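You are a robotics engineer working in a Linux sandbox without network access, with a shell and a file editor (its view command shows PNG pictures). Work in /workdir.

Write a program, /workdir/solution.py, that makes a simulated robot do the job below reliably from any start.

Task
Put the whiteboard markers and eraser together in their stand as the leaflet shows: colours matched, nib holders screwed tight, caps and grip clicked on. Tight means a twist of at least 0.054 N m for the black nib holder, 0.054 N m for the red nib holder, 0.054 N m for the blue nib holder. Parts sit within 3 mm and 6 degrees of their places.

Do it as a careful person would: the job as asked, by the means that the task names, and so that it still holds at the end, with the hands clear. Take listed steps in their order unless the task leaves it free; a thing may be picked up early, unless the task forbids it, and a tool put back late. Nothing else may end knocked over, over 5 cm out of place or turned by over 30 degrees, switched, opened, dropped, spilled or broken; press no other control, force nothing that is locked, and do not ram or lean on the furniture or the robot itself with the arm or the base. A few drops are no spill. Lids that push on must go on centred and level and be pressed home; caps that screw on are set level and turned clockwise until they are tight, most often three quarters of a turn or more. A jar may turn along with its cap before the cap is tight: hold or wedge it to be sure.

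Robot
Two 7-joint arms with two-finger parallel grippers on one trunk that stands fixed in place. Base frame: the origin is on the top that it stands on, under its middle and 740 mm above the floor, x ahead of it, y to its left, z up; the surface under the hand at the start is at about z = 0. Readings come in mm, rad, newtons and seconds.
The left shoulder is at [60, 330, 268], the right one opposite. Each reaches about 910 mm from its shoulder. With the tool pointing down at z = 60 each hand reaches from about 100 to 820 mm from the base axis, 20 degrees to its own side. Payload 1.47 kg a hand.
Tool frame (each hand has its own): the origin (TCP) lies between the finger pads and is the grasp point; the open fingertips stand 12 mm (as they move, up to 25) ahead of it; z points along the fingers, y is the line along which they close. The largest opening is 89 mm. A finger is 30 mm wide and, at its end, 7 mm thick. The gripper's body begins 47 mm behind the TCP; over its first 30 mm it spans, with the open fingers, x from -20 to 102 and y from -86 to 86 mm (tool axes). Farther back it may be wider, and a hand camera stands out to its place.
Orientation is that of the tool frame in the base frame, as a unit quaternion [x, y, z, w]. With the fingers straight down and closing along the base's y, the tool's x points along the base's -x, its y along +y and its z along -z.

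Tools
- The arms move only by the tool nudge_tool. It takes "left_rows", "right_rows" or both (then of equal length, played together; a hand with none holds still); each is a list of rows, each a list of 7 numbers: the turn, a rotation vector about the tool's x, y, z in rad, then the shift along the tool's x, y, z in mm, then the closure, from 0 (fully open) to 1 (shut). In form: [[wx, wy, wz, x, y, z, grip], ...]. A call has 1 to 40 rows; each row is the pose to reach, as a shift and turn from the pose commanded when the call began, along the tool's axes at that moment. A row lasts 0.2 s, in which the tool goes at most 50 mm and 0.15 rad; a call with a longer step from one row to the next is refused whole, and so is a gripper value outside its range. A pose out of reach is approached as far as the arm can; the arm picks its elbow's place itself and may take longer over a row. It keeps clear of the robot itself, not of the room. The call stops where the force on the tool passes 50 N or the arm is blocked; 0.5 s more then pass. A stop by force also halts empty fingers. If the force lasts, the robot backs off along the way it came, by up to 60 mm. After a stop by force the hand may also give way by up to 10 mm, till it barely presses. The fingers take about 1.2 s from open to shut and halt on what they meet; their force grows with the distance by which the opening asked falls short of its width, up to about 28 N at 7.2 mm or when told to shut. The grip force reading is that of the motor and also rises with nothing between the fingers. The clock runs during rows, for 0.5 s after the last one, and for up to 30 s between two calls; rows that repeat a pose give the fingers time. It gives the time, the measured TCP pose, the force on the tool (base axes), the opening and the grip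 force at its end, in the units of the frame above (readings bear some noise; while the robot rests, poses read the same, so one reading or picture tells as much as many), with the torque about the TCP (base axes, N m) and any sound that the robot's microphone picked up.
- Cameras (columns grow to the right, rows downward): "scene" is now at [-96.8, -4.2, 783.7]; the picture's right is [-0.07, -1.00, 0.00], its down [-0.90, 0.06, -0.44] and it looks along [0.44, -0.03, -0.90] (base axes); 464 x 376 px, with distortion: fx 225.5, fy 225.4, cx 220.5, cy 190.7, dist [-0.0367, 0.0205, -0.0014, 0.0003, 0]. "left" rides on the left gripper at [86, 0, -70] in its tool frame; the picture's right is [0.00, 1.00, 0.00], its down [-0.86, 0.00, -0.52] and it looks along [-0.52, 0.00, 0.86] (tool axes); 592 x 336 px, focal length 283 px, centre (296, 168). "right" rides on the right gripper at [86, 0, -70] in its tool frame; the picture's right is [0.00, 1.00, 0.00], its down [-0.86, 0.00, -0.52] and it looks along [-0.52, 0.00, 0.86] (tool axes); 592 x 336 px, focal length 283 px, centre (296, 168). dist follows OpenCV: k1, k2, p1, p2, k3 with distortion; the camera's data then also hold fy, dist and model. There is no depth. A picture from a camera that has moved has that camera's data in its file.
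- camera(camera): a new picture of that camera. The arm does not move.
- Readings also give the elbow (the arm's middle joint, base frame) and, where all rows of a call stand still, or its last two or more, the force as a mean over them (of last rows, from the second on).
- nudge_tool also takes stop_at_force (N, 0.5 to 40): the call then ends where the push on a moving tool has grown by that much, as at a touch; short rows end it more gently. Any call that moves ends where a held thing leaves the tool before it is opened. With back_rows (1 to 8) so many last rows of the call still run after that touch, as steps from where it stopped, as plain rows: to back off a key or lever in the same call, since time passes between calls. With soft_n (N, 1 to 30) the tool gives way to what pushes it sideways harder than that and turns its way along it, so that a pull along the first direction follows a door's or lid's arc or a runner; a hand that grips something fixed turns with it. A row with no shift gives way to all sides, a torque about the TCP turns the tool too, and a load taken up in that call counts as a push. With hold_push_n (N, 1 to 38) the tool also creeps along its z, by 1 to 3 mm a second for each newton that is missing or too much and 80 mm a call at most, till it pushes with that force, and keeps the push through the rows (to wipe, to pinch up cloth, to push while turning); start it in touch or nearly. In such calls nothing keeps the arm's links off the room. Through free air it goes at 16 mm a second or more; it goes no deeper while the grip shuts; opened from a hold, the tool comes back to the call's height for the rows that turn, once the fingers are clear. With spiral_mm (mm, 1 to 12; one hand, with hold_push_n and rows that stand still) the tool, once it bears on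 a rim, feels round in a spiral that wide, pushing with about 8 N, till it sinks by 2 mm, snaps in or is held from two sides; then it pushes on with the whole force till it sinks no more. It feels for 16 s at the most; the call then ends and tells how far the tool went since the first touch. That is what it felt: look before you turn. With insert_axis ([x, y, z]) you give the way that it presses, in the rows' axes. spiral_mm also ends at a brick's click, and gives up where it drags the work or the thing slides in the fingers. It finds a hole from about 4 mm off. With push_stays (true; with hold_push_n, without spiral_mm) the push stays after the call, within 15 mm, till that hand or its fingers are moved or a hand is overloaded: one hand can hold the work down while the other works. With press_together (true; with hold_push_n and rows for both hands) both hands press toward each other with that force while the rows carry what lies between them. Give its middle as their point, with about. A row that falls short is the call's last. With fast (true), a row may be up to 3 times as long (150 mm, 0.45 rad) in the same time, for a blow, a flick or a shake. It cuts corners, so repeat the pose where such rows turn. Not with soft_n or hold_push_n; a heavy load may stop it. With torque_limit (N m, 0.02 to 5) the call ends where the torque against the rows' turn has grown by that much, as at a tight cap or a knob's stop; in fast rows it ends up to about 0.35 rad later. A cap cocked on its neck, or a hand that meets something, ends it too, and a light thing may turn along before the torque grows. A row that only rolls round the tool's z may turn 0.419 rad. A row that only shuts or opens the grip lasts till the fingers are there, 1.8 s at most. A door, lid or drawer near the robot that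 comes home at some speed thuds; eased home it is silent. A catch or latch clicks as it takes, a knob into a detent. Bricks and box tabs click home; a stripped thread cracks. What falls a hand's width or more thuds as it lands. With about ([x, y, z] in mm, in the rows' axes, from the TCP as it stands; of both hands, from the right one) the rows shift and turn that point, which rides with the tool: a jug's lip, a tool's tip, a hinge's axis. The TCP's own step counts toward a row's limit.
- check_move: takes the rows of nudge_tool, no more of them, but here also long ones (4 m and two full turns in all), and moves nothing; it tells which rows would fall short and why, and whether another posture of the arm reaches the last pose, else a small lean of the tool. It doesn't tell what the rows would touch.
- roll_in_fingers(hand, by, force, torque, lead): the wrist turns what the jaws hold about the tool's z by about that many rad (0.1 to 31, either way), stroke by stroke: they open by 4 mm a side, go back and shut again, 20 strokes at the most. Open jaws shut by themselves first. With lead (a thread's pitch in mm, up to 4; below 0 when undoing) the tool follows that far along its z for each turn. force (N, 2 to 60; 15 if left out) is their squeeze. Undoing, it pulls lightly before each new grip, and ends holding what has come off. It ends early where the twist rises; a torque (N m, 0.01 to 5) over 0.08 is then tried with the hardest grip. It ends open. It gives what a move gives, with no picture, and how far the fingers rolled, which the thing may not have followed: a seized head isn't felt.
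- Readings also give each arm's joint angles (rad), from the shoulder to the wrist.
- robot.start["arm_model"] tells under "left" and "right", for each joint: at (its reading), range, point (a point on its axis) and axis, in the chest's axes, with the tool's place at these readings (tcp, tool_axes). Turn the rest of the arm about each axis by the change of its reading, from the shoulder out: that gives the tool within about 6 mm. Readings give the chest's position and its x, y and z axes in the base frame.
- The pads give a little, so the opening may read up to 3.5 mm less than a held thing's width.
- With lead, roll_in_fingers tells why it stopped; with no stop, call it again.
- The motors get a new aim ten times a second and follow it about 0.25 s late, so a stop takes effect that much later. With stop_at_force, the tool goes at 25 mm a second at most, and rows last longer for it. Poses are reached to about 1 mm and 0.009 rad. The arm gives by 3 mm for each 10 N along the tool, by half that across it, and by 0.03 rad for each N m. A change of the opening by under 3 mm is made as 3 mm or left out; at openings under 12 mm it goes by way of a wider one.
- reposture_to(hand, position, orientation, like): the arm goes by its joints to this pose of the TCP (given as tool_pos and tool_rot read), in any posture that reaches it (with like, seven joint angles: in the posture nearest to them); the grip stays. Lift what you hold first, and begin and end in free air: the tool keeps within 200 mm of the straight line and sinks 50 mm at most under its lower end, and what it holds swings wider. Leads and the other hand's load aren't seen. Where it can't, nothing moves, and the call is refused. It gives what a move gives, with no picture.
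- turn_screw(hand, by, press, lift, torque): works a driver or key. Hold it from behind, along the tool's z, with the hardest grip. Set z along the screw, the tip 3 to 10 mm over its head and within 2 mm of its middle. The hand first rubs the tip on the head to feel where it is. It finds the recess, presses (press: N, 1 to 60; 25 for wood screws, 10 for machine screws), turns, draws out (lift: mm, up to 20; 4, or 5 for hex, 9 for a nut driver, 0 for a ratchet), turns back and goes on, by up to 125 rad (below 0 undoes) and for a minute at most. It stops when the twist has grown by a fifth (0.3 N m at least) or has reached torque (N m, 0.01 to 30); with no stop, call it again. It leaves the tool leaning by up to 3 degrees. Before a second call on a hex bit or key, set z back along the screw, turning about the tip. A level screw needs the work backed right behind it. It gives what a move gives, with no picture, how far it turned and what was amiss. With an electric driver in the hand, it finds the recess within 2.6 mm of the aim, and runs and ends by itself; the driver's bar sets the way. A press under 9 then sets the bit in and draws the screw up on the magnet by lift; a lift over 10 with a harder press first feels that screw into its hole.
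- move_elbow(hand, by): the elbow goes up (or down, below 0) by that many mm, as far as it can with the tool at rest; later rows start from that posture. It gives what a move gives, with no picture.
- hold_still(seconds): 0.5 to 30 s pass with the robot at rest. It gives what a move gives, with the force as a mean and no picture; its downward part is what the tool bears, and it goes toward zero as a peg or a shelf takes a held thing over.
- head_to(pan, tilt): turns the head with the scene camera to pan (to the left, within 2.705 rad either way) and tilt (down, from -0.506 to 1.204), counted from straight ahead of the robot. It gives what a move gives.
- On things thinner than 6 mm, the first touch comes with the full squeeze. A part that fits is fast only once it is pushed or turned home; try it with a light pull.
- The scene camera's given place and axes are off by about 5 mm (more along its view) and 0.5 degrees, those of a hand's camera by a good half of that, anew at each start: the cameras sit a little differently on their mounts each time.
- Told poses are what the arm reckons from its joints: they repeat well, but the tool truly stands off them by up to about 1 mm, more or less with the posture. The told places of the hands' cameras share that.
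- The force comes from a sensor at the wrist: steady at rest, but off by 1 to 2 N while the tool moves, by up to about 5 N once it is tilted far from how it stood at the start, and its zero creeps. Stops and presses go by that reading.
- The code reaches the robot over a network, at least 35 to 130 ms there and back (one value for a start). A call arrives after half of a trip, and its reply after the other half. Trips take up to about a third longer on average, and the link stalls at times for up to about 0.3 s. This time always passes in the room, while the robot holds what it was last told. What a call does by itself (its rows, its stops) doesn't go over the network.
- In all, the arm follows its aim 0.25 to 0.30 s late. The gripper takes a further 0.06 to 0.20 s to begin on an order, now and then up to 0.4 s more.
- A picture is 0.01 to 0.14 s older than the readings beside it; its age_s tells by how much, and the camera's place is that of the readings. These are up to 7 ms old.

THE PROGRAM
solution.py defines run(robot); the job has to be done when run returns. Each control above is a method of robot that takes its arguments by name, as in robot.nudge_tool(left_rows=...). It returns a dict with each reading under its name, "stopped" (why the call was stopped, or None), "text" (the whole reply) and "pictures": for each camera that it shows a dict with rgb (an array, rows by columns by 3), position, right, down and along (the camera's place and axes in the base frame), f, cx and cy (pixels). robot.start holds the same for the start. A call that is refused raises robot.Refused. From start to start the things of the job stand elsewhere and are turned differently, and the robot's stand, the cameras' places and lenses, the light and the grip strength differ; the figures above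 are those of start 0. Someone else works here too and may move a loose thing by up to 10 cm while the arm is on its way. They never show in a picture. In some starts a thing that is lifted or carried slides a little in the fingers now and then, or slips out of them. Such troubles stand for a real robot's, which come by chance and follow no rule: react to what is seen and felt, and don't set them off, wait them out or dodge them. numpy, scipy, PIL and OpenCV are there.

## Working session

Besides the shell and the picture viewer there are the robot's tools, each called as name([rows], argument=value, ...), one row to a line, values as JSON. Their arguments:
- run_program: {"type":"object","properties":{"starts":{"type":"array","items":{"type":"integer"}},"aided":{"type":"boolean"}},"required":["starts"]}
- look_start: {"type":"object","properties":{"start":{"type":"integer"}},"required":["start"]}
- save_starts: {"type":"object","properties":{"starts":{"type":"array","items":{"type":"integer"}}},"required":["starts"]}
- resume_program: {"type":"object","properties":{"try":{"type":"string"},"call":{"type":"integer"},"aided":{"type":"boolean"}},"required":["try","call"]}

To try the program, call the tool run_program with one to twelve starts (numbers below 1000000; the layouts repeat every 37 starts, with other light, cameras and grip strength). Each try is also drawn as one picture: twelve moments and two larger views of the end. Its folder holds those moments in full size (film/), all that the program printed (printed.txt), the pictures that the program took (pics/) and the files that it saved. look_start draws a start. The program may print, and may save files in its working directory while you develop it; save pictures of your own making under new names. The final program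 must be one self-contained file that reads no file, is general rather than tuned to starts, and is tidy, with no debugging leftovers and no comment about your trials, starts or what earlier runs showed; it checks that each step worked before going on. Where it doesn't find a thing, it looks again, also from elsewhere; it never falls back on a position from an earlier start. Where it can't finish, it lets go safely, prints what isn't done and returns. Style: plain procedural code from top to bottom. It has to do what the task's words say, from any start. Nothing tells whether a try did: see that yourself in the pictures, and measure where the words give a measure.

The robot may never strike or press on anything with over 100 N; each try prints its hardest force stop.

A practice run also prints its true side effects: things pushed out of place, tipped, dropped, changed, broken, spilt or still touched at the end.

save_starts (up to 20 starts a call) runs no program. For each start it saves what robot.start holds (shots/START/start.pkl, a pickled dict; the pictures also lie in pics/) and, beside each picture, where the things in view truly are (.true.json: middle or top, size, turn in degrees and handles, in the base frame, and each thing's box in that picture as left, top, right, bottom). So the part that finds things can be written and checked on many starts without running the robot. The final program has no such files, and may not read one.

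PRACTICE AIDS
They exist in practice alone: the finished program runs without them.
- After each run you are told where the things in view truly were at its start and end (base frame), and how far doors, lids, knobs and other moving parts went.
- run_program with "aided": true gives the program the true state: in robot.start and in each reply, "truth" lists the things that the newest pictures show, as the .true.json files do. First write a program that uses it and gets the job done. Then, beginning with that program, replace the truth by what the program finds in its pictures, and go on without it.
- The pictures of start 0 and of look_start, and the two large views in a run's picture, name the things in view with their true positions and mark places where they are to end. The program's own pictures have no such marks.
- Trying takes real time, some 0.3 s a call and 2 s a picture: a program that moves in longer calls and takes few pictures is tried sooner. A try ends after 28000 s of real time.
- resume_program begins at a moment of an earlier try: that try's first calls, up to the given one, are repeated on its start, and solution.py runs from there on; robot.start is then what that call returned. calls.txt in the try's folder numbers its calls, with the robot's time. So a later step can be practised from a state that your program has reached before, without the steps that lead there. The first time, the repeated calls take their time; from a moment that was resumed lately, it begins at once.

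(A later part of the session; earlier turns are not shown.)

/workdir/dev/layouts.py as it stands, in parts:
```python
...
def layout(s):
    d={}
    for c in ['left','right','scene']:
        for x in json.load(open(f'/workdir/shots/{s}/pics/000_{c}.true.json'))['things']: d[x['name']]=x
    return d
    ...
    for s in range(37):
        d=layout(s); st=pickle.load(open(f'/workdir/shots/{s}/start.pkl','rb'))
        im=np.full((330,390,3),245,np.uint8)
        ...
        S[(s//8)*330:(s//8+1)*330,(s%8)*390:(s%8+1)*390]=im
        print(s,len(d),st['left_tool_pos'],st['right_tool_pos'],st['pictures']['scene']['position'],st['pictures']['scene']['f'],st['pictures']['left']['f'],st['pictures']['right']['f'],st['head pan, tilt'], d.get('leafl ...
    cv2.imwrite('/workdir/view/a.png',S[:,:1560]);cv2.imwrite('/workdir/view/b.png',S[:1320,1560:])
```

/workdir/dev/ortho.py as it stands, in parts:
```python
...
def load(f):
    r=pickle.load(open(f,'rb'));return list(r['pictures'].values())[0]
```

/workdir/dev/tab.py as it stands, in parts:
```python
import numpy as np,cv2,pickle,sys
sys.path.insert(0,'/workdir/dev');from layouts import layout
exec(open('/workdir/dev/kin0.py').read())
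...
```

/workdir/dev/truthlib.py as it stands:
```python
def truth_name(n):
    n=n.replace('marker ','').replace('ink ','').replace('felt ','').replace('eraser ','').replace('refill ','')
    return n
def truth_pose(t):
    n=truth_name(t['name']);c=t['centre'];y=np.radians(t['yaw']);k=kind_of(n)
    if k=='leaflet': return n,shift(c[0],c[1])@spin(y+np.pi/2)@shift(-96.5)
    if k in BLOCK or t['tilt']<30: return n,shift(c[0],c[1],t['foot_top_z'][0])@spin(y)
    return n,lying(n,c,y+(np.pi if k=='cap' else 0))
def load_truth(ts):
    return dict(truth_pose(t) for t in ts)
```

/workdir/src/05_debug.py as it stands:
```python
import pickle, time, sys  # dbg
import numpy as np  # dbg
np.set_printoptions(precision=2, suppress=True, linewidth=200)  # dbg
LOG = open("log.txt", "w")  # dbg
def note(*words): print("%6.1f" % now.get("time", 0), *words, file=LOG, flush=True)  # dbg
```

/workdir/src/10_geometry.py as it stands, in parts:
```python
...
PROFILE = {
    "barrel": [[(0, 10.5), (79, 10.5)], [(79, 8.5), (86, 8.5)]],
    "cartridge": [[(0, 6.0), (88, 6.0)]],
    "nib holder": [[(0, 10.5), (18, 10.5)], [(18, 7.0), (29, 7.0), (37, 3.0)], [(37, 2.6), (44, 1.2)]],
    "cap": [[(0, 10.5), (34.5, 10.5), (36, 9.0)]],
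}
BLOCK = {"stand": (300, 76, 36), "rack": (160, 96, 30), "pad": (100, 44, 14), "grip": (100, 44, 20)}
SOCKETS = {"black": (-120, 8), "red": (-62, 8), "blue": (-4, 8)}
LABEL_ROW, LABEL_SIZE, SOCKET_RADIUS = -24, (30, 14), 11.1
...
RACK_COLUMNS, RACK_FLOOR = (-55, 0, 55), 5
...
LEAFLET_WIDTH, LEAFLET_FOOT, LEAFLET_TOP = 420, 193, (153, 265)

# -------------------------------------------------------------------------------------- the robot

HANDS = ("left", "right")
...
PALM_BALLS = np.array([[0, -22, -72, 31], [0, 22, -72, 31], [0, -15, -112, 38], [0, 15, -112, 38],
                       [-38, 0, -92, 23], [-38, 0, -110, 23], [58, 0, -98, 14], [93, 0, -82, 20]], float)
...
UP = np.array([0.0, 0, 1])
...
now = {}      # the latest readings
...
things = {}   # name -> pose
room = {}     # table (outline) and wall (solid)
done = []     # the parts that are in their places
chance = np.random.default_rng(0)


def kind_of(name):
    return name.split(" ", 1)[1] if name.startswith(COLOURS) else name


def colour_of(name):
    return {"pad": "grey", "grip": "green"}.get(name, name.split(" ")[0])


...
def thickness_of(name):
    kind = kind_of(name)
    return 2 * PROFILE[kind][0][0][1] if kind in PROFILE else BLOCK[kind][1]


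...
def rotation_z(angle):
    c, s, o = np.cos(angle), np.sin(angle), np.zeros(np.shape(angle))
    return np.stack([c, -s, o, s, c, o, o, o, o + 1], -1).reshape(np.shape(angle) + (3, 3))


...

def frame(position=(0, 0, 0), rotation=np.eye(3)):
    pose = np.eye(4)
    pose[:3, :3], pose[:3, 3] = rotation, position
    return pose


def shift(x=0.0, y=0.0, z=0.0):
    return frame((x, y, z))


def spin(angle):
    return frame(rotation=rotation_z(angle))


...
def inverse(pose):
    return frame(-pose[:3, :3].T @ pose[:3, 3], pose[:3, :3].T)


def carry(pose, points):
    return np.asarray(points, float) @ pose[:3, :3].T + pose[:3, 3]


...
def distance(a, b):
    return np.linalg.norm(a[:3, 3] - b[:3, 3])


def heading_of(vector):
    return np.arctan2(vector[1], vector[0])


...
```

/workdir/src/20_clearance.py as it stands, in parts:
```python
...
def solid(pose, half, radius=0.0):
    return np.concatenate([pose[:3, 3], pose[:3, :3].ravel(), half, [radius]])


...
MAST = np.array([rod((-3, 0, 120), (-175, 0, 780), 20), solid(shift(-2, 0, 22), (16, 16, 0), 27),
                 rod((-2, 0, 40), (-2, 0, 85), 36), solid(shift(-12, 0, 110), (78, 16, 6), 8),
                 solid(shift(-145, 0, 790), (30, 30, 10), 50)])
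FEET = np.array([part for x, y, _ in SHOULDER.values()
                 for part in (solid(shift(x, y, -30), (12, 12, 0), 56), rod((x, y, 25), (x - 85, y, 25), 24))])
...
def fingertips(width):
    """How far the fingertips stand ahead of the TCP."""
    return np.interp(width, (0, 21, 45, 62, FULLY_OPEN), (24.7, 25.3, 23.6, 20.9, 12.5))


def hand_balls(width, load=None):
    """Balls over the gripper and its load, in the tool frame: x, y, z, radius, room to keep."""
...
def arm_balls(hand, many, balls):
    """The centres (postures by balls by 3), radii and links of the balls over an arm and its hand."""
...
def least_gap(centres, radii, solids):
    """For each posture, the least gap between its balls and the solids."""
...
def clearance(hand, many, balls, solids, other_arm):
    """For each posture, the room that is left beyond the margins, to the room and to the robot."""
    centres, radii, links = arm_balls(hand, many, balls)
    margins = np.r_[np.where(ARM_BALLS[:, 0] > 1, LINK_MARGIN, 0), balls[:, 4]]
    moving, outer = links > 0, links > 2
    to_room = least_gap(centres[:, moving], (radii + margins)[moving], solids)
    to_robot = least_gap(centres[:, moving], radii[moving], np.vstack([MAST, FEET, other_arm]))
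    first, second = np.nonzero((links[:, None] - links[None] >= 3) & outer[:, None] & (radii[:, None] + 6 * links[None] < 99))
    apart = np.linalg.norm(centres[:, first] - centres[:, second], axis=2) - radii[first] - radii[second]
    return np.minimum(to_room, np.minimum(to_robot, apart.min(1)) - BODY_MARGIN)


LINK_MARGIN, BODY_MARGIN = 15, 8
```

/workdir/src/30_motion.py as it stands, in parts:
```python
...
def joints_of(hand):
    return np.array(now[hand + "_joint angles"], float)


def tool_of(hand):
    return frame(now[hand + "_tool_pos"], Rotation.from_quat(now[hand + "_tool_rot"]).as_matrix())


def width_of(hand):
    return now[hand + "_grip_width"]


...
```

View /workdir/view/a.png

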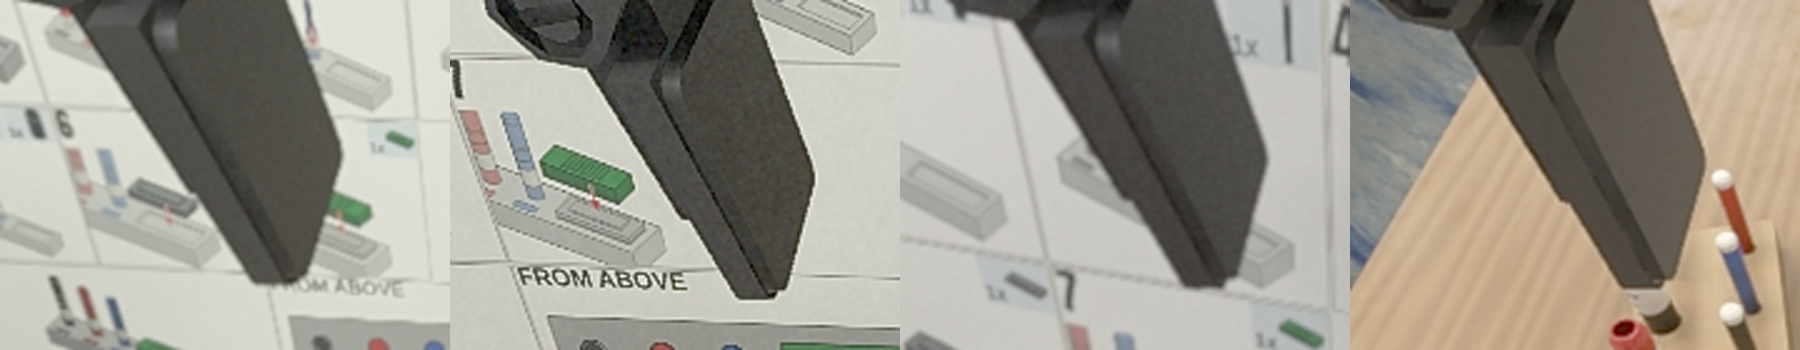

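View /workdir/view/b.png

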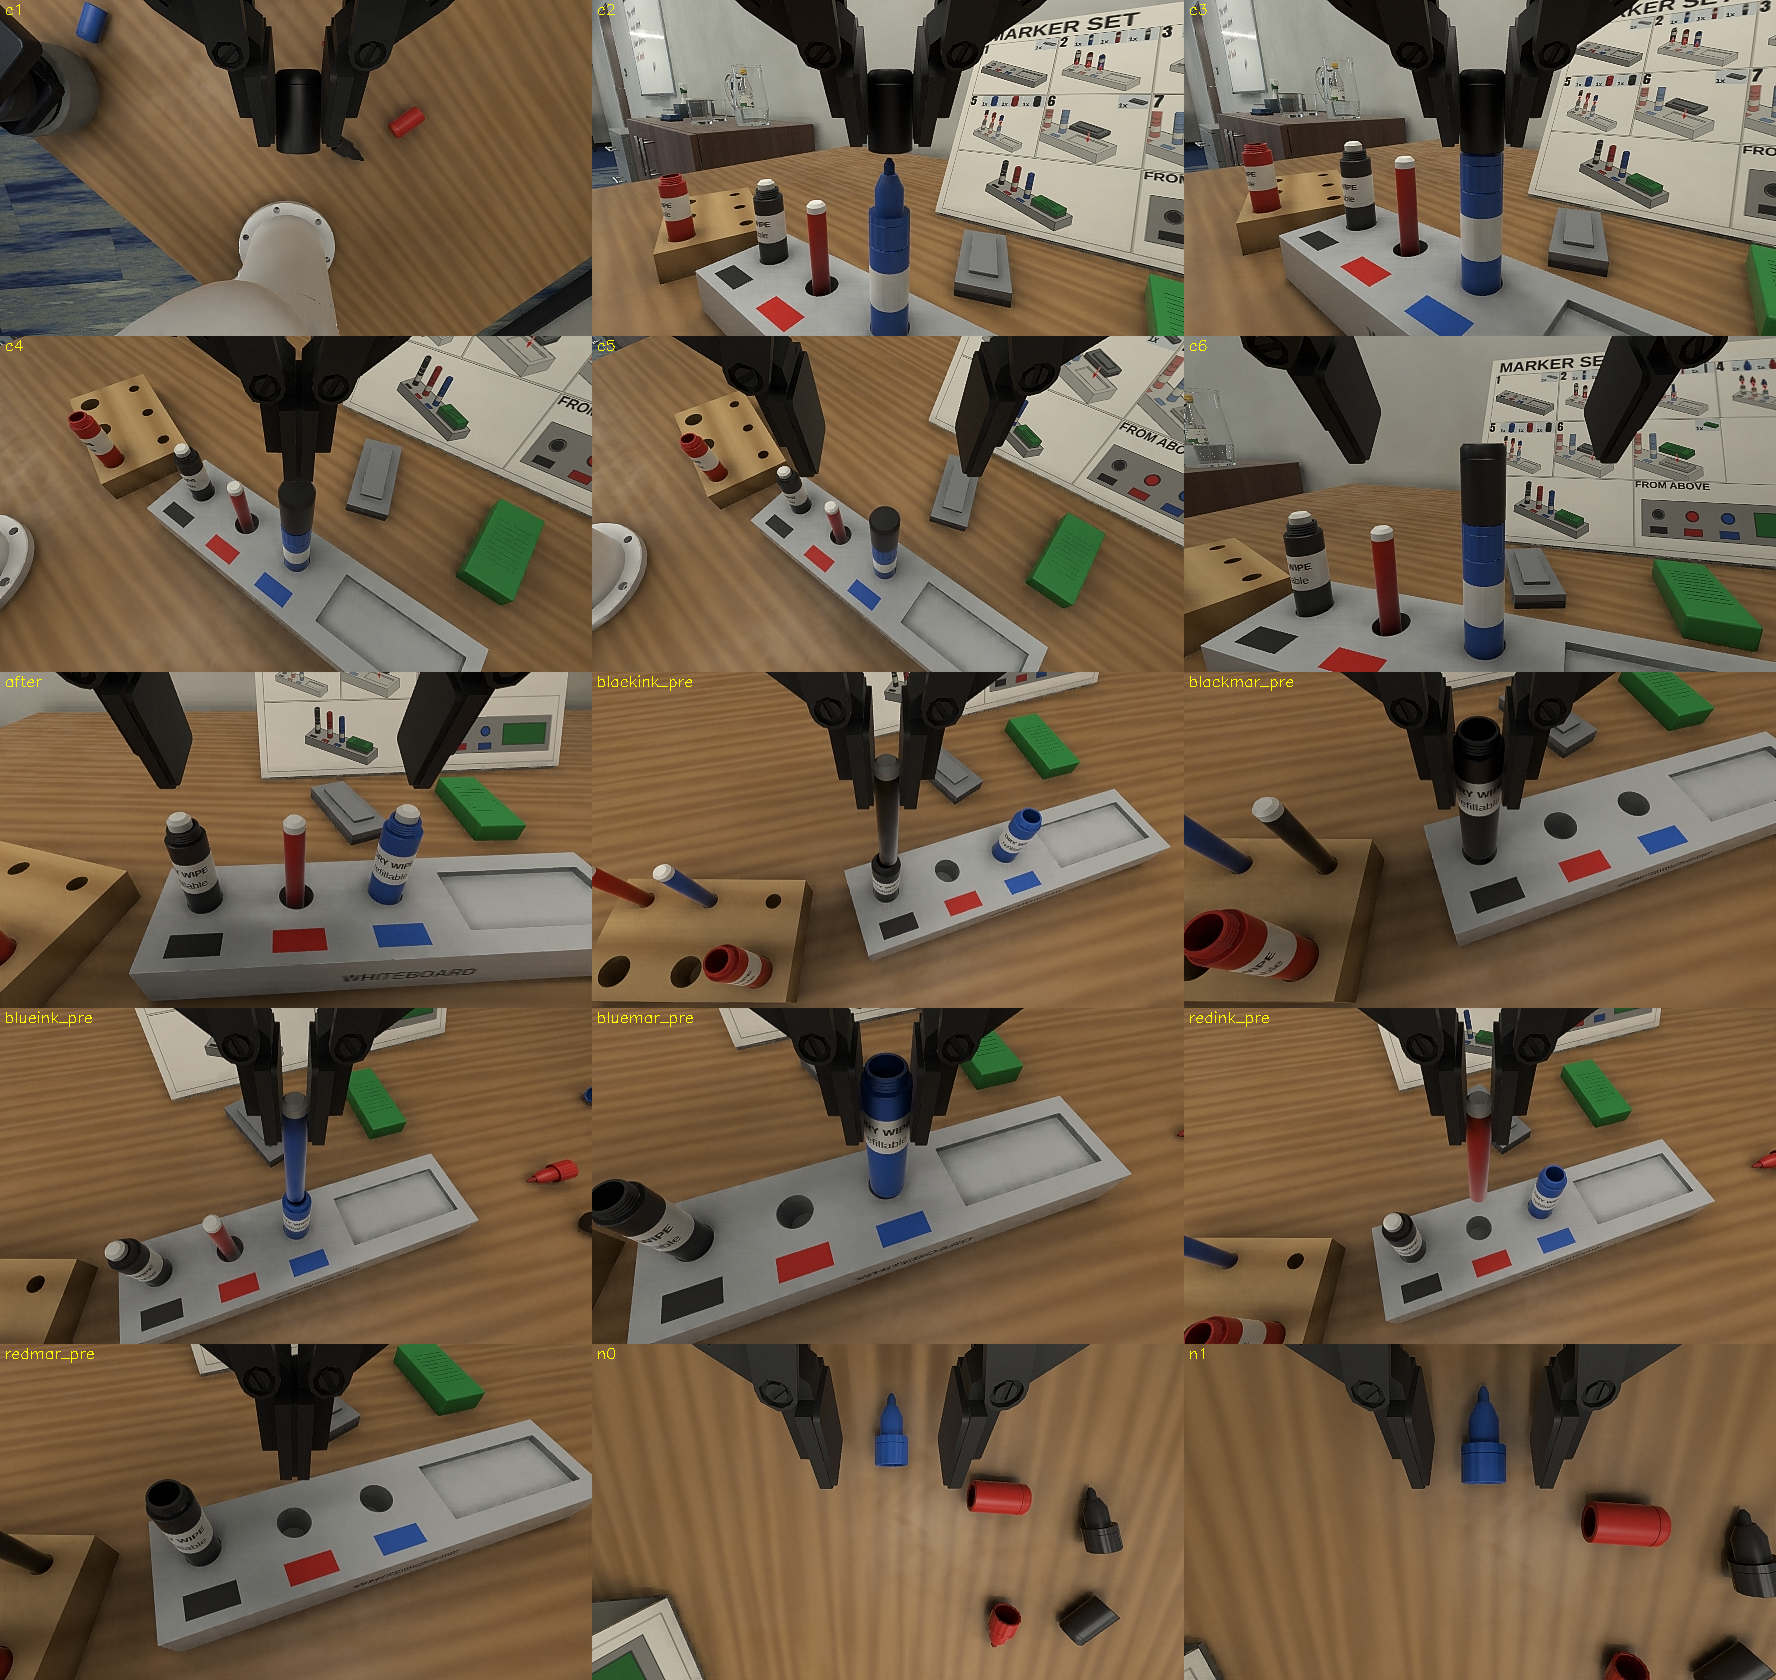

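```bash
cd /workdir
cat > src/40_vision.py <<'EOF'
# ----------------------------------------------------------------------------------------- vision
# A shape is a list of (colour, pieces); a piece is a set of points whose convex hull is solid.

def ramp(values, zero, one):
    return np.clip((values - zero) / (one - zero), 0, 1)


def colour_maps(camera, rgb):
    """The picture balanced on the table's wood, and how much each pixel is of each colour."""
    smooth = cv2.GaussianBlur(rgb.astype(np.float32), (0, 0), 0.7) + 1
    red, green, blue = smooth.transpose(2, 0, 1)
    wooden = (red > 1.13 * green) & (red < 1.6 * green) & (blue > 0.48 * green) & (blue < 0.78 * green) & (green > 35)
    if wooden.mean() > 0.08 or camera not in balance:
        balance[camera] = WOOD / np.median(smooth[wooden], 0) if wooden.any() else np.full(3, 1 / 85)
    gains = balance[camera].astype(np.float32)
    level = smooth.mean(2) * gains[1]
    red, green, blue = np.log(smooth * gains + 0.1).transpose(2, 0, 1)
    warmth = red - blue
    maps = {"red": ramp(red - green, 0.48, 0.68), "blue": ramp(warmth, -0.35, -0.6),
            "green": ramp(np.minimum(green - red, green - blue), 0.2, 0.4)}
    plain = ramp(warmth, 0.42, 0.28) * (1 - maps["blue"]) * (1 - maps["green"])
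    maps.update(plain=plain, black=plain * ramp(level, 0.95, 0.7), light=plain * ramp(level, 0.95, 1.25),
                grey=plain * ramp(level, 1.8, 1.5) * ramp(level, 0.15, 0.3), dark=ramp(level, 0.7, 0.45),
                wood=ramp(warmth, 0.33, 0.47) * (1 - maps["red"]) * ramp(level, 0.35, 0.5))
    return cv2.GaussianBlur(rgb * gains, (0, 0), 0.5), maps


def project(view, points):
    local = carry(view["to_camera"], points)
    return local[..., :2] / np.maximum(local[..., 2:], 1) * view["focal"] + view["centre"]


def on_level(view, pixels, height):
    """Where the rays through pixels meet a level."""
    rays = (np.asarray(pixels, float) - view["centre"]) / view["focal"]
    rays = np.concatenate([rays, np.ones(rays.shape[:-1] + (1,))], -1) @ view["pose"][:3, :3].T
    eye = view["pose"][:3, 3]
    return eye + rays * ((height - eye[2]) / np.minimum(rays[..., 2], -0.02))[..., None]


def sample(image, pixels):
    pixels = np.clip(pixels, -50, 5000).astype(np.float32)
    return cv2.remap(image, pixels[..., 0], pixels[..., 1], cv2.INTER_LINEAR)


def covered(view, pieces, grow=0):
    """The pixels that convex pieces cover."""
    mask = np.zeros(view["rgb"].shape[:2], np.uint8)
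    for piece in pieces:
        piece = piece[carry(view["to_camera"], piece)[:, 2] > 8]
        if len(piece) > 2:
            corners = np.clip(project(view, piece), -4000, 4000) * 8
            cv2.fillConvexPoly(mask, cv2.convexHull(corners.round().astype(np.int32)), 1, shift=3)
    if grow:
        mask = cv2.dilate(mask, cv2.getStructuringElement(cv2.MORPH_ELLIPSE, (2 * grow + 1,) * 2))
    return mask.astype(np.float32)


def box(x, y, z):
    return np.array(list(itertools.product(x, y, z)), float)


def rings(profile, x=0.0, y=0.0):
    angles = np.linspace(0, 2 * np.pi, 24, endpoint=False)
    return np.array([(x + r * np.cos(a), y + r * np.sin(a), z) for z, r in profile for a in angles])


BALL = rings([(-1, 0), (-0.7, 0.74), (0, 1.03), (0.7, 0.74), (1, 0)])[::2]


def finger_pads(width):
    return [box((-15.3, 15.3), (side * width / 2, side * (width / 2 + 6.2)), fingertips(width) - np.array([42, 0]))
            for side in (1, -1)]


def robot_pieces(camera):
    pieces = [carry(frame(row[:3], row[3:12].reshape(3, 3)),
                    (box(*zip(-row[12:15], row[12:15]))[:, None] + BALL * (row[15] + 3)).reshape(-1, 3))
              for row in np.vstack([MAST[:4], FEET])]
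    for hand in HANDS:
        width = width_of(hand)
        balls = hand_balls(width)
        if hand == camera:
            balls = balls[balls[:, 4] > 0][len(PALM_BALLS):]
            pieces += [carry(tool_of(hand), pad) for pad in finger_pads(width)]
            pieces += [carry(tool_of(hand), box((-16, 16), (side * width / 2, side * (width / 2 + 14)),
                                                fingertips(width) - np.array([70, 11]))) for side in (1, -1)]
        centres, radii, _ = arm_balls(hand, joints_of(hand)[None], balls)
        pieces += [centre + BALL * (radius + (2 if hand == camera else 6)) for centre, radius in zip(centres[0], radii)]
    return pieces


def prepare(camera, picture):
    rgb, focal = picture["rgb"], np.array([picture["f"], picture.get("fy", picture["f"])])
    centre = np.array([picture["cx"], picture["cy"]]) - 0.5
    within = np.ones(rgb.shape[:2], np.float32)
    if "dist" in picture:
        lens = np.array([[focal[0], 0, centre[0]], [0, focal[1], centre[1]], [0, 0, 1]])
        rgb, within = (cv2.undistort(image, lens, np.array(picture["dist"], float)) for image in (rgb, within))
    axes = Rotation.from_matrix(np.column_stack([picture[key] for key in ("right", "down", "along")])).as_matrix()
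    pose = frame(picture["position"], axes) @ mounting.get(camera, np.eye(4))
    view = {"camera": camera, "pose": pose, "to_camera": inverse(pose), "focal": focal, "centre": centre}
    view["rgb"], view["maps"] = colour_maps(camera, rgb)
    view["seen"] = (within > 0.99) * (1 - covered(view, robot_pieces(camera), 2))
    return view


def take_picture(robot, camera):
    picture = robot.camera(camera=camera)["pictures"][camera]
    keep_picture(camera, picture)  # dbg
    return prepare(camera, picture)


def shape_of(name, hidden_below=0.0):
    kind, colour = kind_of(name), colour_of(name)
    if kind == "leaflet":
        return [("plain", [np.array([(x, y, z) for x, z in ((0, 2), LEAFLET_TOP) for y in (-210, 210)], float)])]
    if kind == "stand":
        (length, width, top), (a, b) = BLOCK[kind], np.array(LABEL_SIZE) / 2
        labels = [(hue, [box((x - a, x + a), (LABEL_ROW - b, LABEL_ROW + b), [top])]) for hue, (x, _) in SOCKETS.items()]
        return [("light", [box((-length / 2, length / 2), (-width / 2, width / 2), [top])])] + labels
    if kind == "rack":
        shape, top = [], BLOCK[kind][2]
        for part, (x, y) in slots.items():
            if part in racked:
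                shape += [(hue, [piece + (x, y, RACK_FLOOR) for piece in pieces])
                          for hue, pieces in shape_of(part, top - RACK_FLOOR)]
            else:
                shape.append(("dark", [rings([(top, thickness_of(part) / 2 + 0.6)], x, y)]))
        return shape
    if kind in BLOCK:
        length, width, height = BLOCK[kind]
        return [(colour, [box((-length / 2, length / 2), (-width / 2, width / 2), (hidden_below, height))])]
    pieces = [rings([(max(z, hidden_below), r) for z, r in piece]) for piece in PROFILE[kind] if piece[-1][0] > hidden_below]
    if kind == "cartridge":
        return [(colour, [rings([(hidden_below, 6), (83, 6)])]), ("plain", [rings([(83, 6), (86, 6), (88, 4.5)])])]
    return [(colour, pieces)]


def body_of(name, pose=None):
    """Convex pieces, in the base frame, of all that a thing hides."""
    kind, pose = kind_of(name), things[name] if pose is None else pose
    if kind in BLOCK:
        length, width, height = BLOCK[kind]
        pieces = [box((-length / 2, length / 2), (-width / 2, width / 2), (0, height))]
    elif kind == "leaflet":
        pieces = [np.vstack([shape_of(name)[0][1][0], box([LEAFLET_FOOT], (-210, 210), [0])])]
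    else:
        pieces = [rings(piece) for piece in PROFILE[kind]]
    return [carry(pose, piece) for piece in pieces]


def outline(view, pieces, pose, spacing=2.0):
    """Points along the silhouette of a union of pieces, and their outward directions in the picture."""
    hulls = []
    for piece in pieces:
        pixels = np.clip(project(view, carry(pose, piece)), -3000, 3000)
        order = cv2.convexHull(pixels.astype(np.float32), returnPoints=False)[:, 0]
        edges = np.roll(pixels[order], -1, 0) - pixels[order]
        lengths = np.linalg.norm(edges, axis=1) + 1e-9
        hulls.append((piece[order], pixels[order], lengths, edges[:, ::-1] * (1, -1) / lengths[:, None]))
    points, normals = [], []
    for i, (corners, _, lengths, outward) in enumerate(hulls):
        ends = np.cumsum(lengths)
        count = int(np.clip(ends[-1] / spacing, 12, 240))
        along = (np.arange(count) + 0.5) * ends[-1] / count
        edge = np.searchsorted(ends, along)
        share = (1 - (ends[edge] - along) / lengths[edge])[:, None]
        spots = corners[edge] * (1 - share) + np.roll(corners, -1, 0)[edge] * share
        pixels, keep = project(view, carry(pose, spots)) + outward[edge], np.ones(count, bool)
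        for _, rim, _, faces in hulls[:i] + hulls[i + 1:]:
            keep &= (pixels @ faces.T - (rim * faces).sum(1)).max(1) > 0
        points.append(spots[keep])
        normals.append(outward[edge][keep])
    return np.vstack(points), np.vstack(normals)


def edges_of(view, seen, shape, pose, span):
    """For outline points that are in sight: where they are, their normals, and how far off their edge lies."""
    steps = np.arange(-span - 3, span + 3.1, 0.5)
    middle, found = np.arange(6, len(steps) - 6), []
    for colour, pieces in shape:
        points, normals = outline(view, pieces, pose)
        points = carry(pose, points)
        lines = project(view, points)[:, None] + normals[:, None] * steps[:, None]
        sight, member, rgb = sample(seen, lines), sample(view["maps"][colour], lines), sample(view["rgb"], lines)
        change = np.linalg.norm(rgb[:, 2:] - rgb[:, :-2], axis=2)
        leaving = sum(member[:, middle - k] - member[:, middle + k] for k in (3, 4, 5)) / 3
        merit = ramp(leaving, 0.25, 0.7) * change[:, middle - 1] * (sight[:, middle - 3] * sight[:, middle + 3] > 0.9)
        best = np.argmax(merit / (1 + (steps[middle] / (span + 1)) ** 2), 1)
        around = middle[best][:, None] + np.arange(-2, 3)
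        weights = np.take_along_axis(change, around - 1, 1) ** 3 + 1e-12
        offsets = np.where(merit.max(1) > 0.015, (steps[around] * weights).sum(1) / weights.sum(1), np.nan)
        in_sight = (sight[:, len(steps) // 2] > 0.9) & (carry(view["to_camera"], points)[:, 2] > 20)
        found.append(np.c_[points, normals, offsets, in_sight])
    found = np.vstack(found)
    return found[found[:, 6] > 0, :6], found[:, 6].mean()


def fit(view, shape, pose, pivot, leeway, seen=None, spans=(8, 5, 3, 2, 2)):
    """Move a pose about a pivot, by about the leeway (3 shifts, 3 turns), till the shape lies on the picture.

    Gives the pose, the share of the outline in sight that found its edge, and the share that is in sight.
    """
    seen, leeway = view["seen"] if seen is None else seen, np.array(leeway, float) + 1e-6
    change, moved, support, sight = np.zeros(6), pose, 0.0, 0.0
    for span in spans:
        edges, sight = edges_of(view, seen, shape, moved, span)
        hits = edges[np.isfinite(edges[:, 5])]
        if len(hits) < 6:
            return moved, 0.0, sight
        points, normals, offsets = hits[:, :3], hits[:, 3:5], hits[:, 5]
        motions = list(pivot[:3, :3].T) + [np.cross(axis, points - pivot[:3, 3]) for axis in pivot[:3, :3].T]
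        pixels = project(view, points)
        slopes = np.column_stack([((project(view, points + 1e-3 * motion) - pixels) * normals).sum(1) * 1e3
                                  for motion in motions])
        step = np.zeros(6)
        for scale in (0.8, 0.4, 0.25):
            weights = 0.3 / (1 + ((offsets - slopes @ step) / max(scale * span, 0.6)) ** 2) ** 2
            step = np.linalg.solve((slopes.T * weights) @ slopes + np.diag(leeway ** -2),
                                   (slopes.T * weights) @ offsets - change / leeway ** 2)
        change += step
        moved = pivot @ frame(change[:3], Rotation.from_rotvec(change[3:]).as_matrix()) @ inverse(pivot) @ pose
        support = (abs(offsets - slopes @ step) < 1.3).sum() / len(edges)
    return moved, support, sight


def fit_on_table(view, shape, pose, middle, seen=None, spans=(8, 5, 3, 2, 2)):
    return fit(view, shape, pose, frame(middle), (10, 10, 0, 0, 0, 0.3), seen, spans)


def calibrate(view):
    """Correct a hand camera's place by where it sees its own open fingers."""
    hand = view["camera"]
    tool, shape = tool_of(hand), [("black", finger_pads(width_of(hand)))]
    tips = covered(view, [carry(tool, pad * (1, 1, 0) + (0, 0, z)) for pad in shape[0][1] for z in (12, 6, 0)], 12)
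    seeming, support, _ = fit(view, shape, tool, view["pose"], (3, 3, 3, 0.004, 0.004, 0.005), tips, (12, 8, 4, 2, 2))
    note("calibrate", hand, "%.2f" % support, (inverse(tool) @ seeming)[:3, 3])  # dbg
    if support > 0.5:
        mounting[hand] = mounting.get(hand, np.eye(4)) @ view["to_camera"] @ tool @ inverse(seeming) @ view["pose"]
    return support > 0.5


def over_table(points, inset=0.0):
    pose, half = room["table"]
    return (abs(carry(inverse(pose), points)[..., :2]) < half - inset).all(-1)


def search(views, template, step, headings, inset=0.0, around=None):
    """The place and heading on the table where a template's points (colour, x, y, z, weight) match best."""
    pad = int(max(np.hypot(x, y) for _, x, y, _, _ in template) / step) + 2
    pose, half = room["table"] if around is None else (frame(around), (160, 160))
    corners = carry(pose, box((-half[0], half[0]), (-half[1], half[1]), [0]))
    xs, ys = (np.arange(corners[:, i].min() - pad * step, corners[:, i].max() + pad * step, step) for i in (0, 1))
    grid = np.stack(np.meshgrid(xs, ys, [0.0], indexing="ij"), -1)[:, :, 0]
    evidence = {}
    for height in {z for _, _, _, z, _ in template}:
        pixels = [project(view, grid + height * UP) for view in views]
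        sights = [sample(view["seen"], spots) / np.linalg.norm(grid - view["pose"][:3, 3], axis=2) ** 2 * 1e6
                  for view, spots in zip(views, pixels)]
        for colour in {hue for hue, _, _, z, _ in template if z == height}:
            total = sum((2 * sample(view["maps"][colour], spots) - 1) * sight for view, spots, sight in zip(views, pixels, sights))
            evidence[colour, height] = (total / (sum(sights) + 0.05)).astype(np.float32)
    inner = grid[pad:-pad, pad:-pad]
    allowed, best = over_table(inner, inset), (-np.inf, None)
    for heading in headings:
        score = np.zeros(inner.shape[:2], np.float32)
        for colour, x, y, z, weight in template:
            i, j = np.round(rotation_z(heading)[:2, :2] @ (x, y) / step).astype(int) + pad
            score += weight * evidence[colour, z][i:i + score.shape[0], j:j + score.shape[1]]
        score[~allowed] = -np.inf
        if score.max() > best[0]:
            best = score.max(), frame(inner.reshape(-1, 3)[score.argmax()]) @ spin(heading)
    return best[0] / sum(abs(point[4]) for point in template), best[1]


def find_table(views):
    xs = np.arange(-1300, 1301, 8.0)
    grid = np.stack(np.meshgrid(xs + 300, xs, [0.0], indexing="ij"), -1)[:, :, 0]
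    wood, hidden = np.zeros(grid.shape[:2], bool), np.hypot(grid[..., 0], grid[..., 1]) < 1000
    for view in views:
        pixels = project(view, grid)
        sight = sample(view["seen"], pixels) > 0.5
        wood |= sight & (sample(view["maps"]["wood"] * (1 - view["maps"]["dark"]), pixels) > 0.7)
        hidden &= ~sight
    wood = cv2.morphologyEx(wood.astype(np.uint8), cv2.MORPH_OPEN, np.ones((5, 5), np.uint8))
    _, labels = cv2.connectedComponents(cv2.dilate(wood | hidden, np.ones((5, 5), np.uint8)))
    top = (wood > 0) & (labels == np.bincount(labels[wood > 0]).argmax())
    centre, size, angle = cv2.minAreaRect(grid[top][:, :2].astype(np.float32))
    room["table"] = shift(*centre) @ spin(np.radians(angle)), np.array(size) / 2


def find_leaflet(views):
    """Find the leaflet; the wall is behind it, and furniture may stand at the table's ends."""
    slope, edge = LEAFLET_TOP[0] / LEAFLET_TOP[1], LEAFLET_WIDTH / 2
    across = np.linspace(20 - edge, edge - 20, 9)
    template = [("light", z * slope, y, z, 1) for z in (14, 90, 170, 250) for y in across]
    template += [("wood", -16, y, 0, 1.5) for y in across]
    template += [("wood", z * slope, y, z, 2.5) for z in (14, 50, 90) for y in (-edge - 16, edge + 16)]
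    score, pose = search(views, template, 10, np.radians(np.arange(0, 360, 4)), 120)
    note("leaflet", "%.2f" % score)  # dbg
    if score < 0.3:
        return
    for view in views:
        better, support, sight = fit_on_table(view, shape_of("leaflet"), pose, pose[:3, 3], spans=(5, 3, 2))
        if support * sight > 0.25 and distance(better, pose) < 30:
            pose = better
    things["leaflet"] = pose
    table, half = room["table"]
    sides = [(table @ spin(k * np.pi / 2), half[k % 2]) for k in range(4)]
    back = int(np.argmax([side[:3, 0] @ pose[:3, 0] for side, _ in sides]))
    room["walls"] = [solid(sides[back][0] @ shift(sides[back][1] + 1020), (1000, 3000, 3000))]
    room["walls"] += [solid(side @ shift(out + 1150), (1000, 3000, 300)) for side, out in sides[1 - back % 2::2]]


EOF
python3 - <<'EOF'
import re
p='/workdir/src/10_geometry.py';s=open(p).read()
s=s.replace('''done = []     # the parts that are in their places
''','''done = []     # the parts that are in their places
slots = {}    # part -> its place in the rack
racked = []   # the parts that still stand in the rack
mounting = {}  # camera -> correction of its told pose
balance = {}  # camera -> colour gains
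''').replace('''
# -------------------------------------------------------------------------------------- the robot''','''WOOD = np.array([1.30, 1.0, 0.64])

# -------------------------------------------------------------------------------------- the robot''')
open(p,'w').write(s)
p='/workdir/src/20_clearance.py';s=open(p).read()
a=s.index('    to_robot = least_gap');b=s.index('LINK_MARGIN, BODY_MARGIN')
s=s[:a]+'''    to_mast = least_gap(centres[:, moving], radii[moving], np.vstack([MAST, FEET])) - MAST_MARGIN
    to_other = least_gap(centres[:, moving], radii[moving], other_arm)
    coarse = (links < 7) | (radii > 12)
    first, second = np.nonzero((links[:, None] - links[None] >= 3) & (coarse | (np.arange(len(links)) % 3 == 0))[:, None])
    apart = np.linalg.norm(centres[:, first] - centres[:, second], axis=2) - radii[first] - radii[second]
    near_wrist = (links[first] == 7) & (links[second] == 4)
    to_self = (apart + 18 * near_wrist).min(1)
    return np.minimum(np.minimum(to_room, to_mast), np.minimum(to_other, to_self) - BODY_MARGIN)


LINK_MARGIN, MAST_MARGIN, BODY_MARGIN = 15, 8, 26


'''
s=s.replace("moving, outer = links > 0, links > 2","moving = links > 0")
open(p,'w').write(s)
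EOF
cat >> src/05_debug.py <<'EOF'
SHOTS = [0]  # dbg
def keep_picture(camera, picture): SHOTS[0] += 1; note("picture", SHOTS[0], camera); pickle.dump(dict(now={k: v for k, v in now.items() if k not in ("text", "arm_model")}, camera=camera, picture=dict(picture, rgb=cv2.imencode(".png", picture["rgb"])[1]), things=dict(things), held=dict(held), room=dict(room), done=list(done), slots=dict(slots), racked=list(racked), mounting=dict(mounting), truth=TRUTH[0]), open("v%03d.pkl" % SHOTS[0], "wb"))  # dbg
TRUTH = [None]  # dbg
EOF
cat > dev/env.py <<'EOF'
import glob,sys
sys.path.insert(0,'/workdir/dev')
_src=''.join(open(f).read() for f in ['/workdir/src/10_geometry.py','/workdir/src/05_debug.py']+sorted(glob.glob('/workdir/src/[2-9]*.py'))+['/workdir/dev/truthlib.py'])
exec(compile(_src.replace('open("log.txt", "w")','sys.stdout'),'all','exec'))
open('/tmp/all.py','w').write(_src)
from layouts import layout
def reset():
    for d in(now,opening,held,things,room,slots,mounting,balance): d.clear()
    done.clear();racked.clear()
def start(s):
    reset();st=pickle.load(open(f'/workdir/shots/{s}/start.pkl','rb'));now.update(st);return st
def show(view,items=(),scale=2,mask=True,crop=None,flip=None):
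    im=np.clip(255*(view['rgb'][:,:,::-1]/2.4)**.75,0,255).astype(np.uint8)
    if mask: im[view['seen']<.5]//=2
    im=cv2.resize(im,None,fx=scale,fy=scale,interpolation=cv2.INTER_CUBIC)
    for shape,pose,col in items:
        for c,pieces in shape:
            p,n=outline(view,pieces,pose,1.5);p=carry(pose,p);p=p[carry(view['to_camera'],p)[:,2]>10]
            for u in ((project(view,p)+.5)*scale-.5).round().astype(int):
                if 0<=u[0]<im.shape[1] and 0<=u[1]<im.shape[0]: im[u[1],u[0]]=col
    if crop is not None:
        u=((project(view,np.array(crop[0],float))+.5)*scale).astype(int);r=crop[1]
        im=cv2.copyMakeBorder(im,2*r,2*r,2*r,2*r,0);u=np.clip(u+2*r,r,np.array(im.shape[1::-1])-r);im=im[u[1]-r:u[1]+r,u[0]-r:u[0]+r]
    return np.ascontiguousarray(im[::-1,::-1]) if view['camera']!='scene' else im
def sheet(ims,cols,out='/workdir/view/a.png',labels=None):
    h=max(i.shape[0] for i in ims);w=max(i.shape[1] for i in ims);S=np.zeros((h*((len(ims)+cols-1)//cols),w*cols,3),np.uint8)
    for k,i in enumerate(ims):
        S[k//cols*h:k//cols*h+i.shape[0],k%cols*w:k%cols*w+i.shape[1]]=i
        if labels: cv2.putText(S,str(labels[k]),(k%cols*w+3,k//cols*h+13),0,.45,(0,255,255),1)
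    cv2.imwrite(out,S)
def loadv(f,state=True):
    d=pickle.load(open(f,'rb'));now.update(d['now']);d['picture']['rgb']=cv2.imdecode(d['picture']['rgb'],1)
    if state:
        for k in('things','held','room','slots','mounting'): globals()[k].clear();globals()[k].update(d[k])
        done[:]=d['done'];racked[:]=d['racked']
    return prepare(d['camera'],d['picture']),d
def yaw(p): return heading_of(p[:3,0])
EOF
cat > dev/t_leaf.py <<'EOF'
exec(open('/workdir/dev/env.py').read())
note=lambda *a:print(*a,end=' ')
ims=[];L={}
for s in range(37):
    st=start(s);t=time.time();v=prepare('scene',st['pictures']['scene']);find_table([v]);find_leaflet([v])
    T=load_truth(layout(s).values());p=things.get('leaflet');L[s]=(p,dict(room))
    print(s,room['table'][0][:2,3],room['table'][1]*2,'%.0f'%np.degrees(yaw(room['table'][0])),'%.1fs'%(time.time()-t),*(['err',(inverse(T['leaflet'])@p)[:2,3],'%.1f'%np.degrees(yaw(inverse(T['leaflet'])@p))] if 'leaflet' in T and p is not None else []))
    if s in(0,1,4,12,13,25,29,30,33): ims.append(show(v,[(shape_of('leaflet'),p,(0,0,255))]+([(shape_of('leaflet'),T['leaflet'],(0,255,0))] if 'leaflet' in T else []),1.3))
sheet(ims,3);pickle.dump(L,open('/workdir/dev/rooms.pkl','wb'))
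EOF
python3 dev/t_leaf.py
```

```text
leaflet 0.81 0 [388. 108.] [1344.  888.] 90 0.3s
leaflet 0.84 1 [  72.25 -205.32] [1360.2  903.4] 89 0.3s
leaflet 0.76 2 [380.  44.] [1328.  888.] 90 0.3s err [-1.06 -4.9 ] 0.9
leaflet 0.83 3 [384. 108.] [1344.  896.] 90 0.3s err [2.4  3.12] 0.1
leaflet 0.83 4 [384.  64.] [1320.  880.] 90 0.2s
leaflet 0.74 5 [380.  52.] [ 888. 1344.] 0 0.2s
leaflet 0.86 6 [324.  52.] [1328.  872.] 90 0.2s err [-7.22  2.77] -0.2
leaflet 0.73 7 [372.  40.] [1336.  888.] 90 0.2s err [-7.92 -4.79] -0.4
leaflet 0.85 8 [332. 104.] [1336.  888.] 90 0.3s err [4.17 3.92] 0.3
leaflet 0.89 9 [373.63  58.45] [ 896.56 1350.44] 1 0.3s err [-4.48  4.39] 0.8
leaflet 0.82 10 [368. -52.] [1344.  880.] 90 0.2s err [-7.99 -1.67] 0.3
leaflet 0.86 11 [390.7   62.24] [1360.02  906.1 ] 90 0.2s err [16.49  9.39] -0.2
leaflet 0.80 12 [380. 252.] [1344.  888.] 90 0.2s
leaflet 0.85 13 [ 380. -252.] [1360.  904.] 90 0.3s err [0.45 2.9 ] 0.3
leaflet 0.78 14 [376.  60.] [1328.  880.] 90 0.4s
leaflet 0.91 15 [376.  92.] [ 880. 1328.] 0 0.2s err [-4.57 -7.33] 0.7
leaflet 0.77 16 [372. -52.] [1328.  872.] 90 0.3s err [-7.76  1.54] -0.3
leaflet 0.83 17 [388.   4.] [1344.  888.] 90 0.3s err [8.49 1.3 ] 0.3
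leaflet 0.86 18 [372.32 110.07] [ 881.41 1325.08] 1 0.2s
leaflet 0.73 19 [ 380. -136.] [1336.  888.] 90 0.2s err [0.82 9.29] -0.2
leaflet 0.80 20 [360. 108.] [1328.  880.] 90 0.2s err [-15.99   0.68] 0.1
leaflet 0.86 21 [384.17  63.67] [ 906.36 1363.87] 1 0.2s err [ 5.64 17.37] 1.0
leaflet 0.87 22 [332. 108.] [1344.  888.] 90 0.2s
leaflet 0.78 23 [ 376. -148.] [1328.  880.] 90 0.2s err [-2.48  1.55] 0.6
leaflet 0.81 24 [ 383.41 -156.99] [ 889.8  1347.71] 0 0.2s err [ 9.02 -5.26] 0.4
leaflet 0.93 25 [392. 256.] [1352.  912.] 90 0.2s
leaflet 0.87 26 [ 384. -244.] [1328.  880.] 90 0.2s err [5.21 1.12] -0.7
leaflet 0.92 27 [372.  44.] [ 888. 1344.] 0 0.3s
leaflet 0.79 28 [384.  36.] [1344.  896.] 90 0.2s err [-0.17 -4.96] 0.2
leaflet 0.72 29 [488.64 -39.24] [ 876.84 1331.95] 90 0.2s err [ 7.42 -4.74] 0.2
leaflet 0.91 30 [288.  96.] [ 896. 1336.] 0 0.2s err [ 5.57 -4.21] 0.5
leaflet 0.80 31 [380. -40.] [1336.  888.] 90 0.2s err [2.79 7.1 ] 0.0
leaflet 0.80 32 [372. -40.] [ 888. 1336.] 0 0.3s
leaflet 0.85 33 [340.   8.] [1352.  904.] 90 0.2s err [14.69  2.44] 0.4
leaflet 0.82 34 [ 384. -140.] [1344.  896.] 90 0.2s err [1.75 0.71] -0.1
leaflet 0.75 35 [384.  52.] [1344.  896.] 90 0.2s
leaflet 0.89 36 [329.45  95.67] [ 887.2  1327.79] 1 0.2s err [-0.93 -3.44] 1.0
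```

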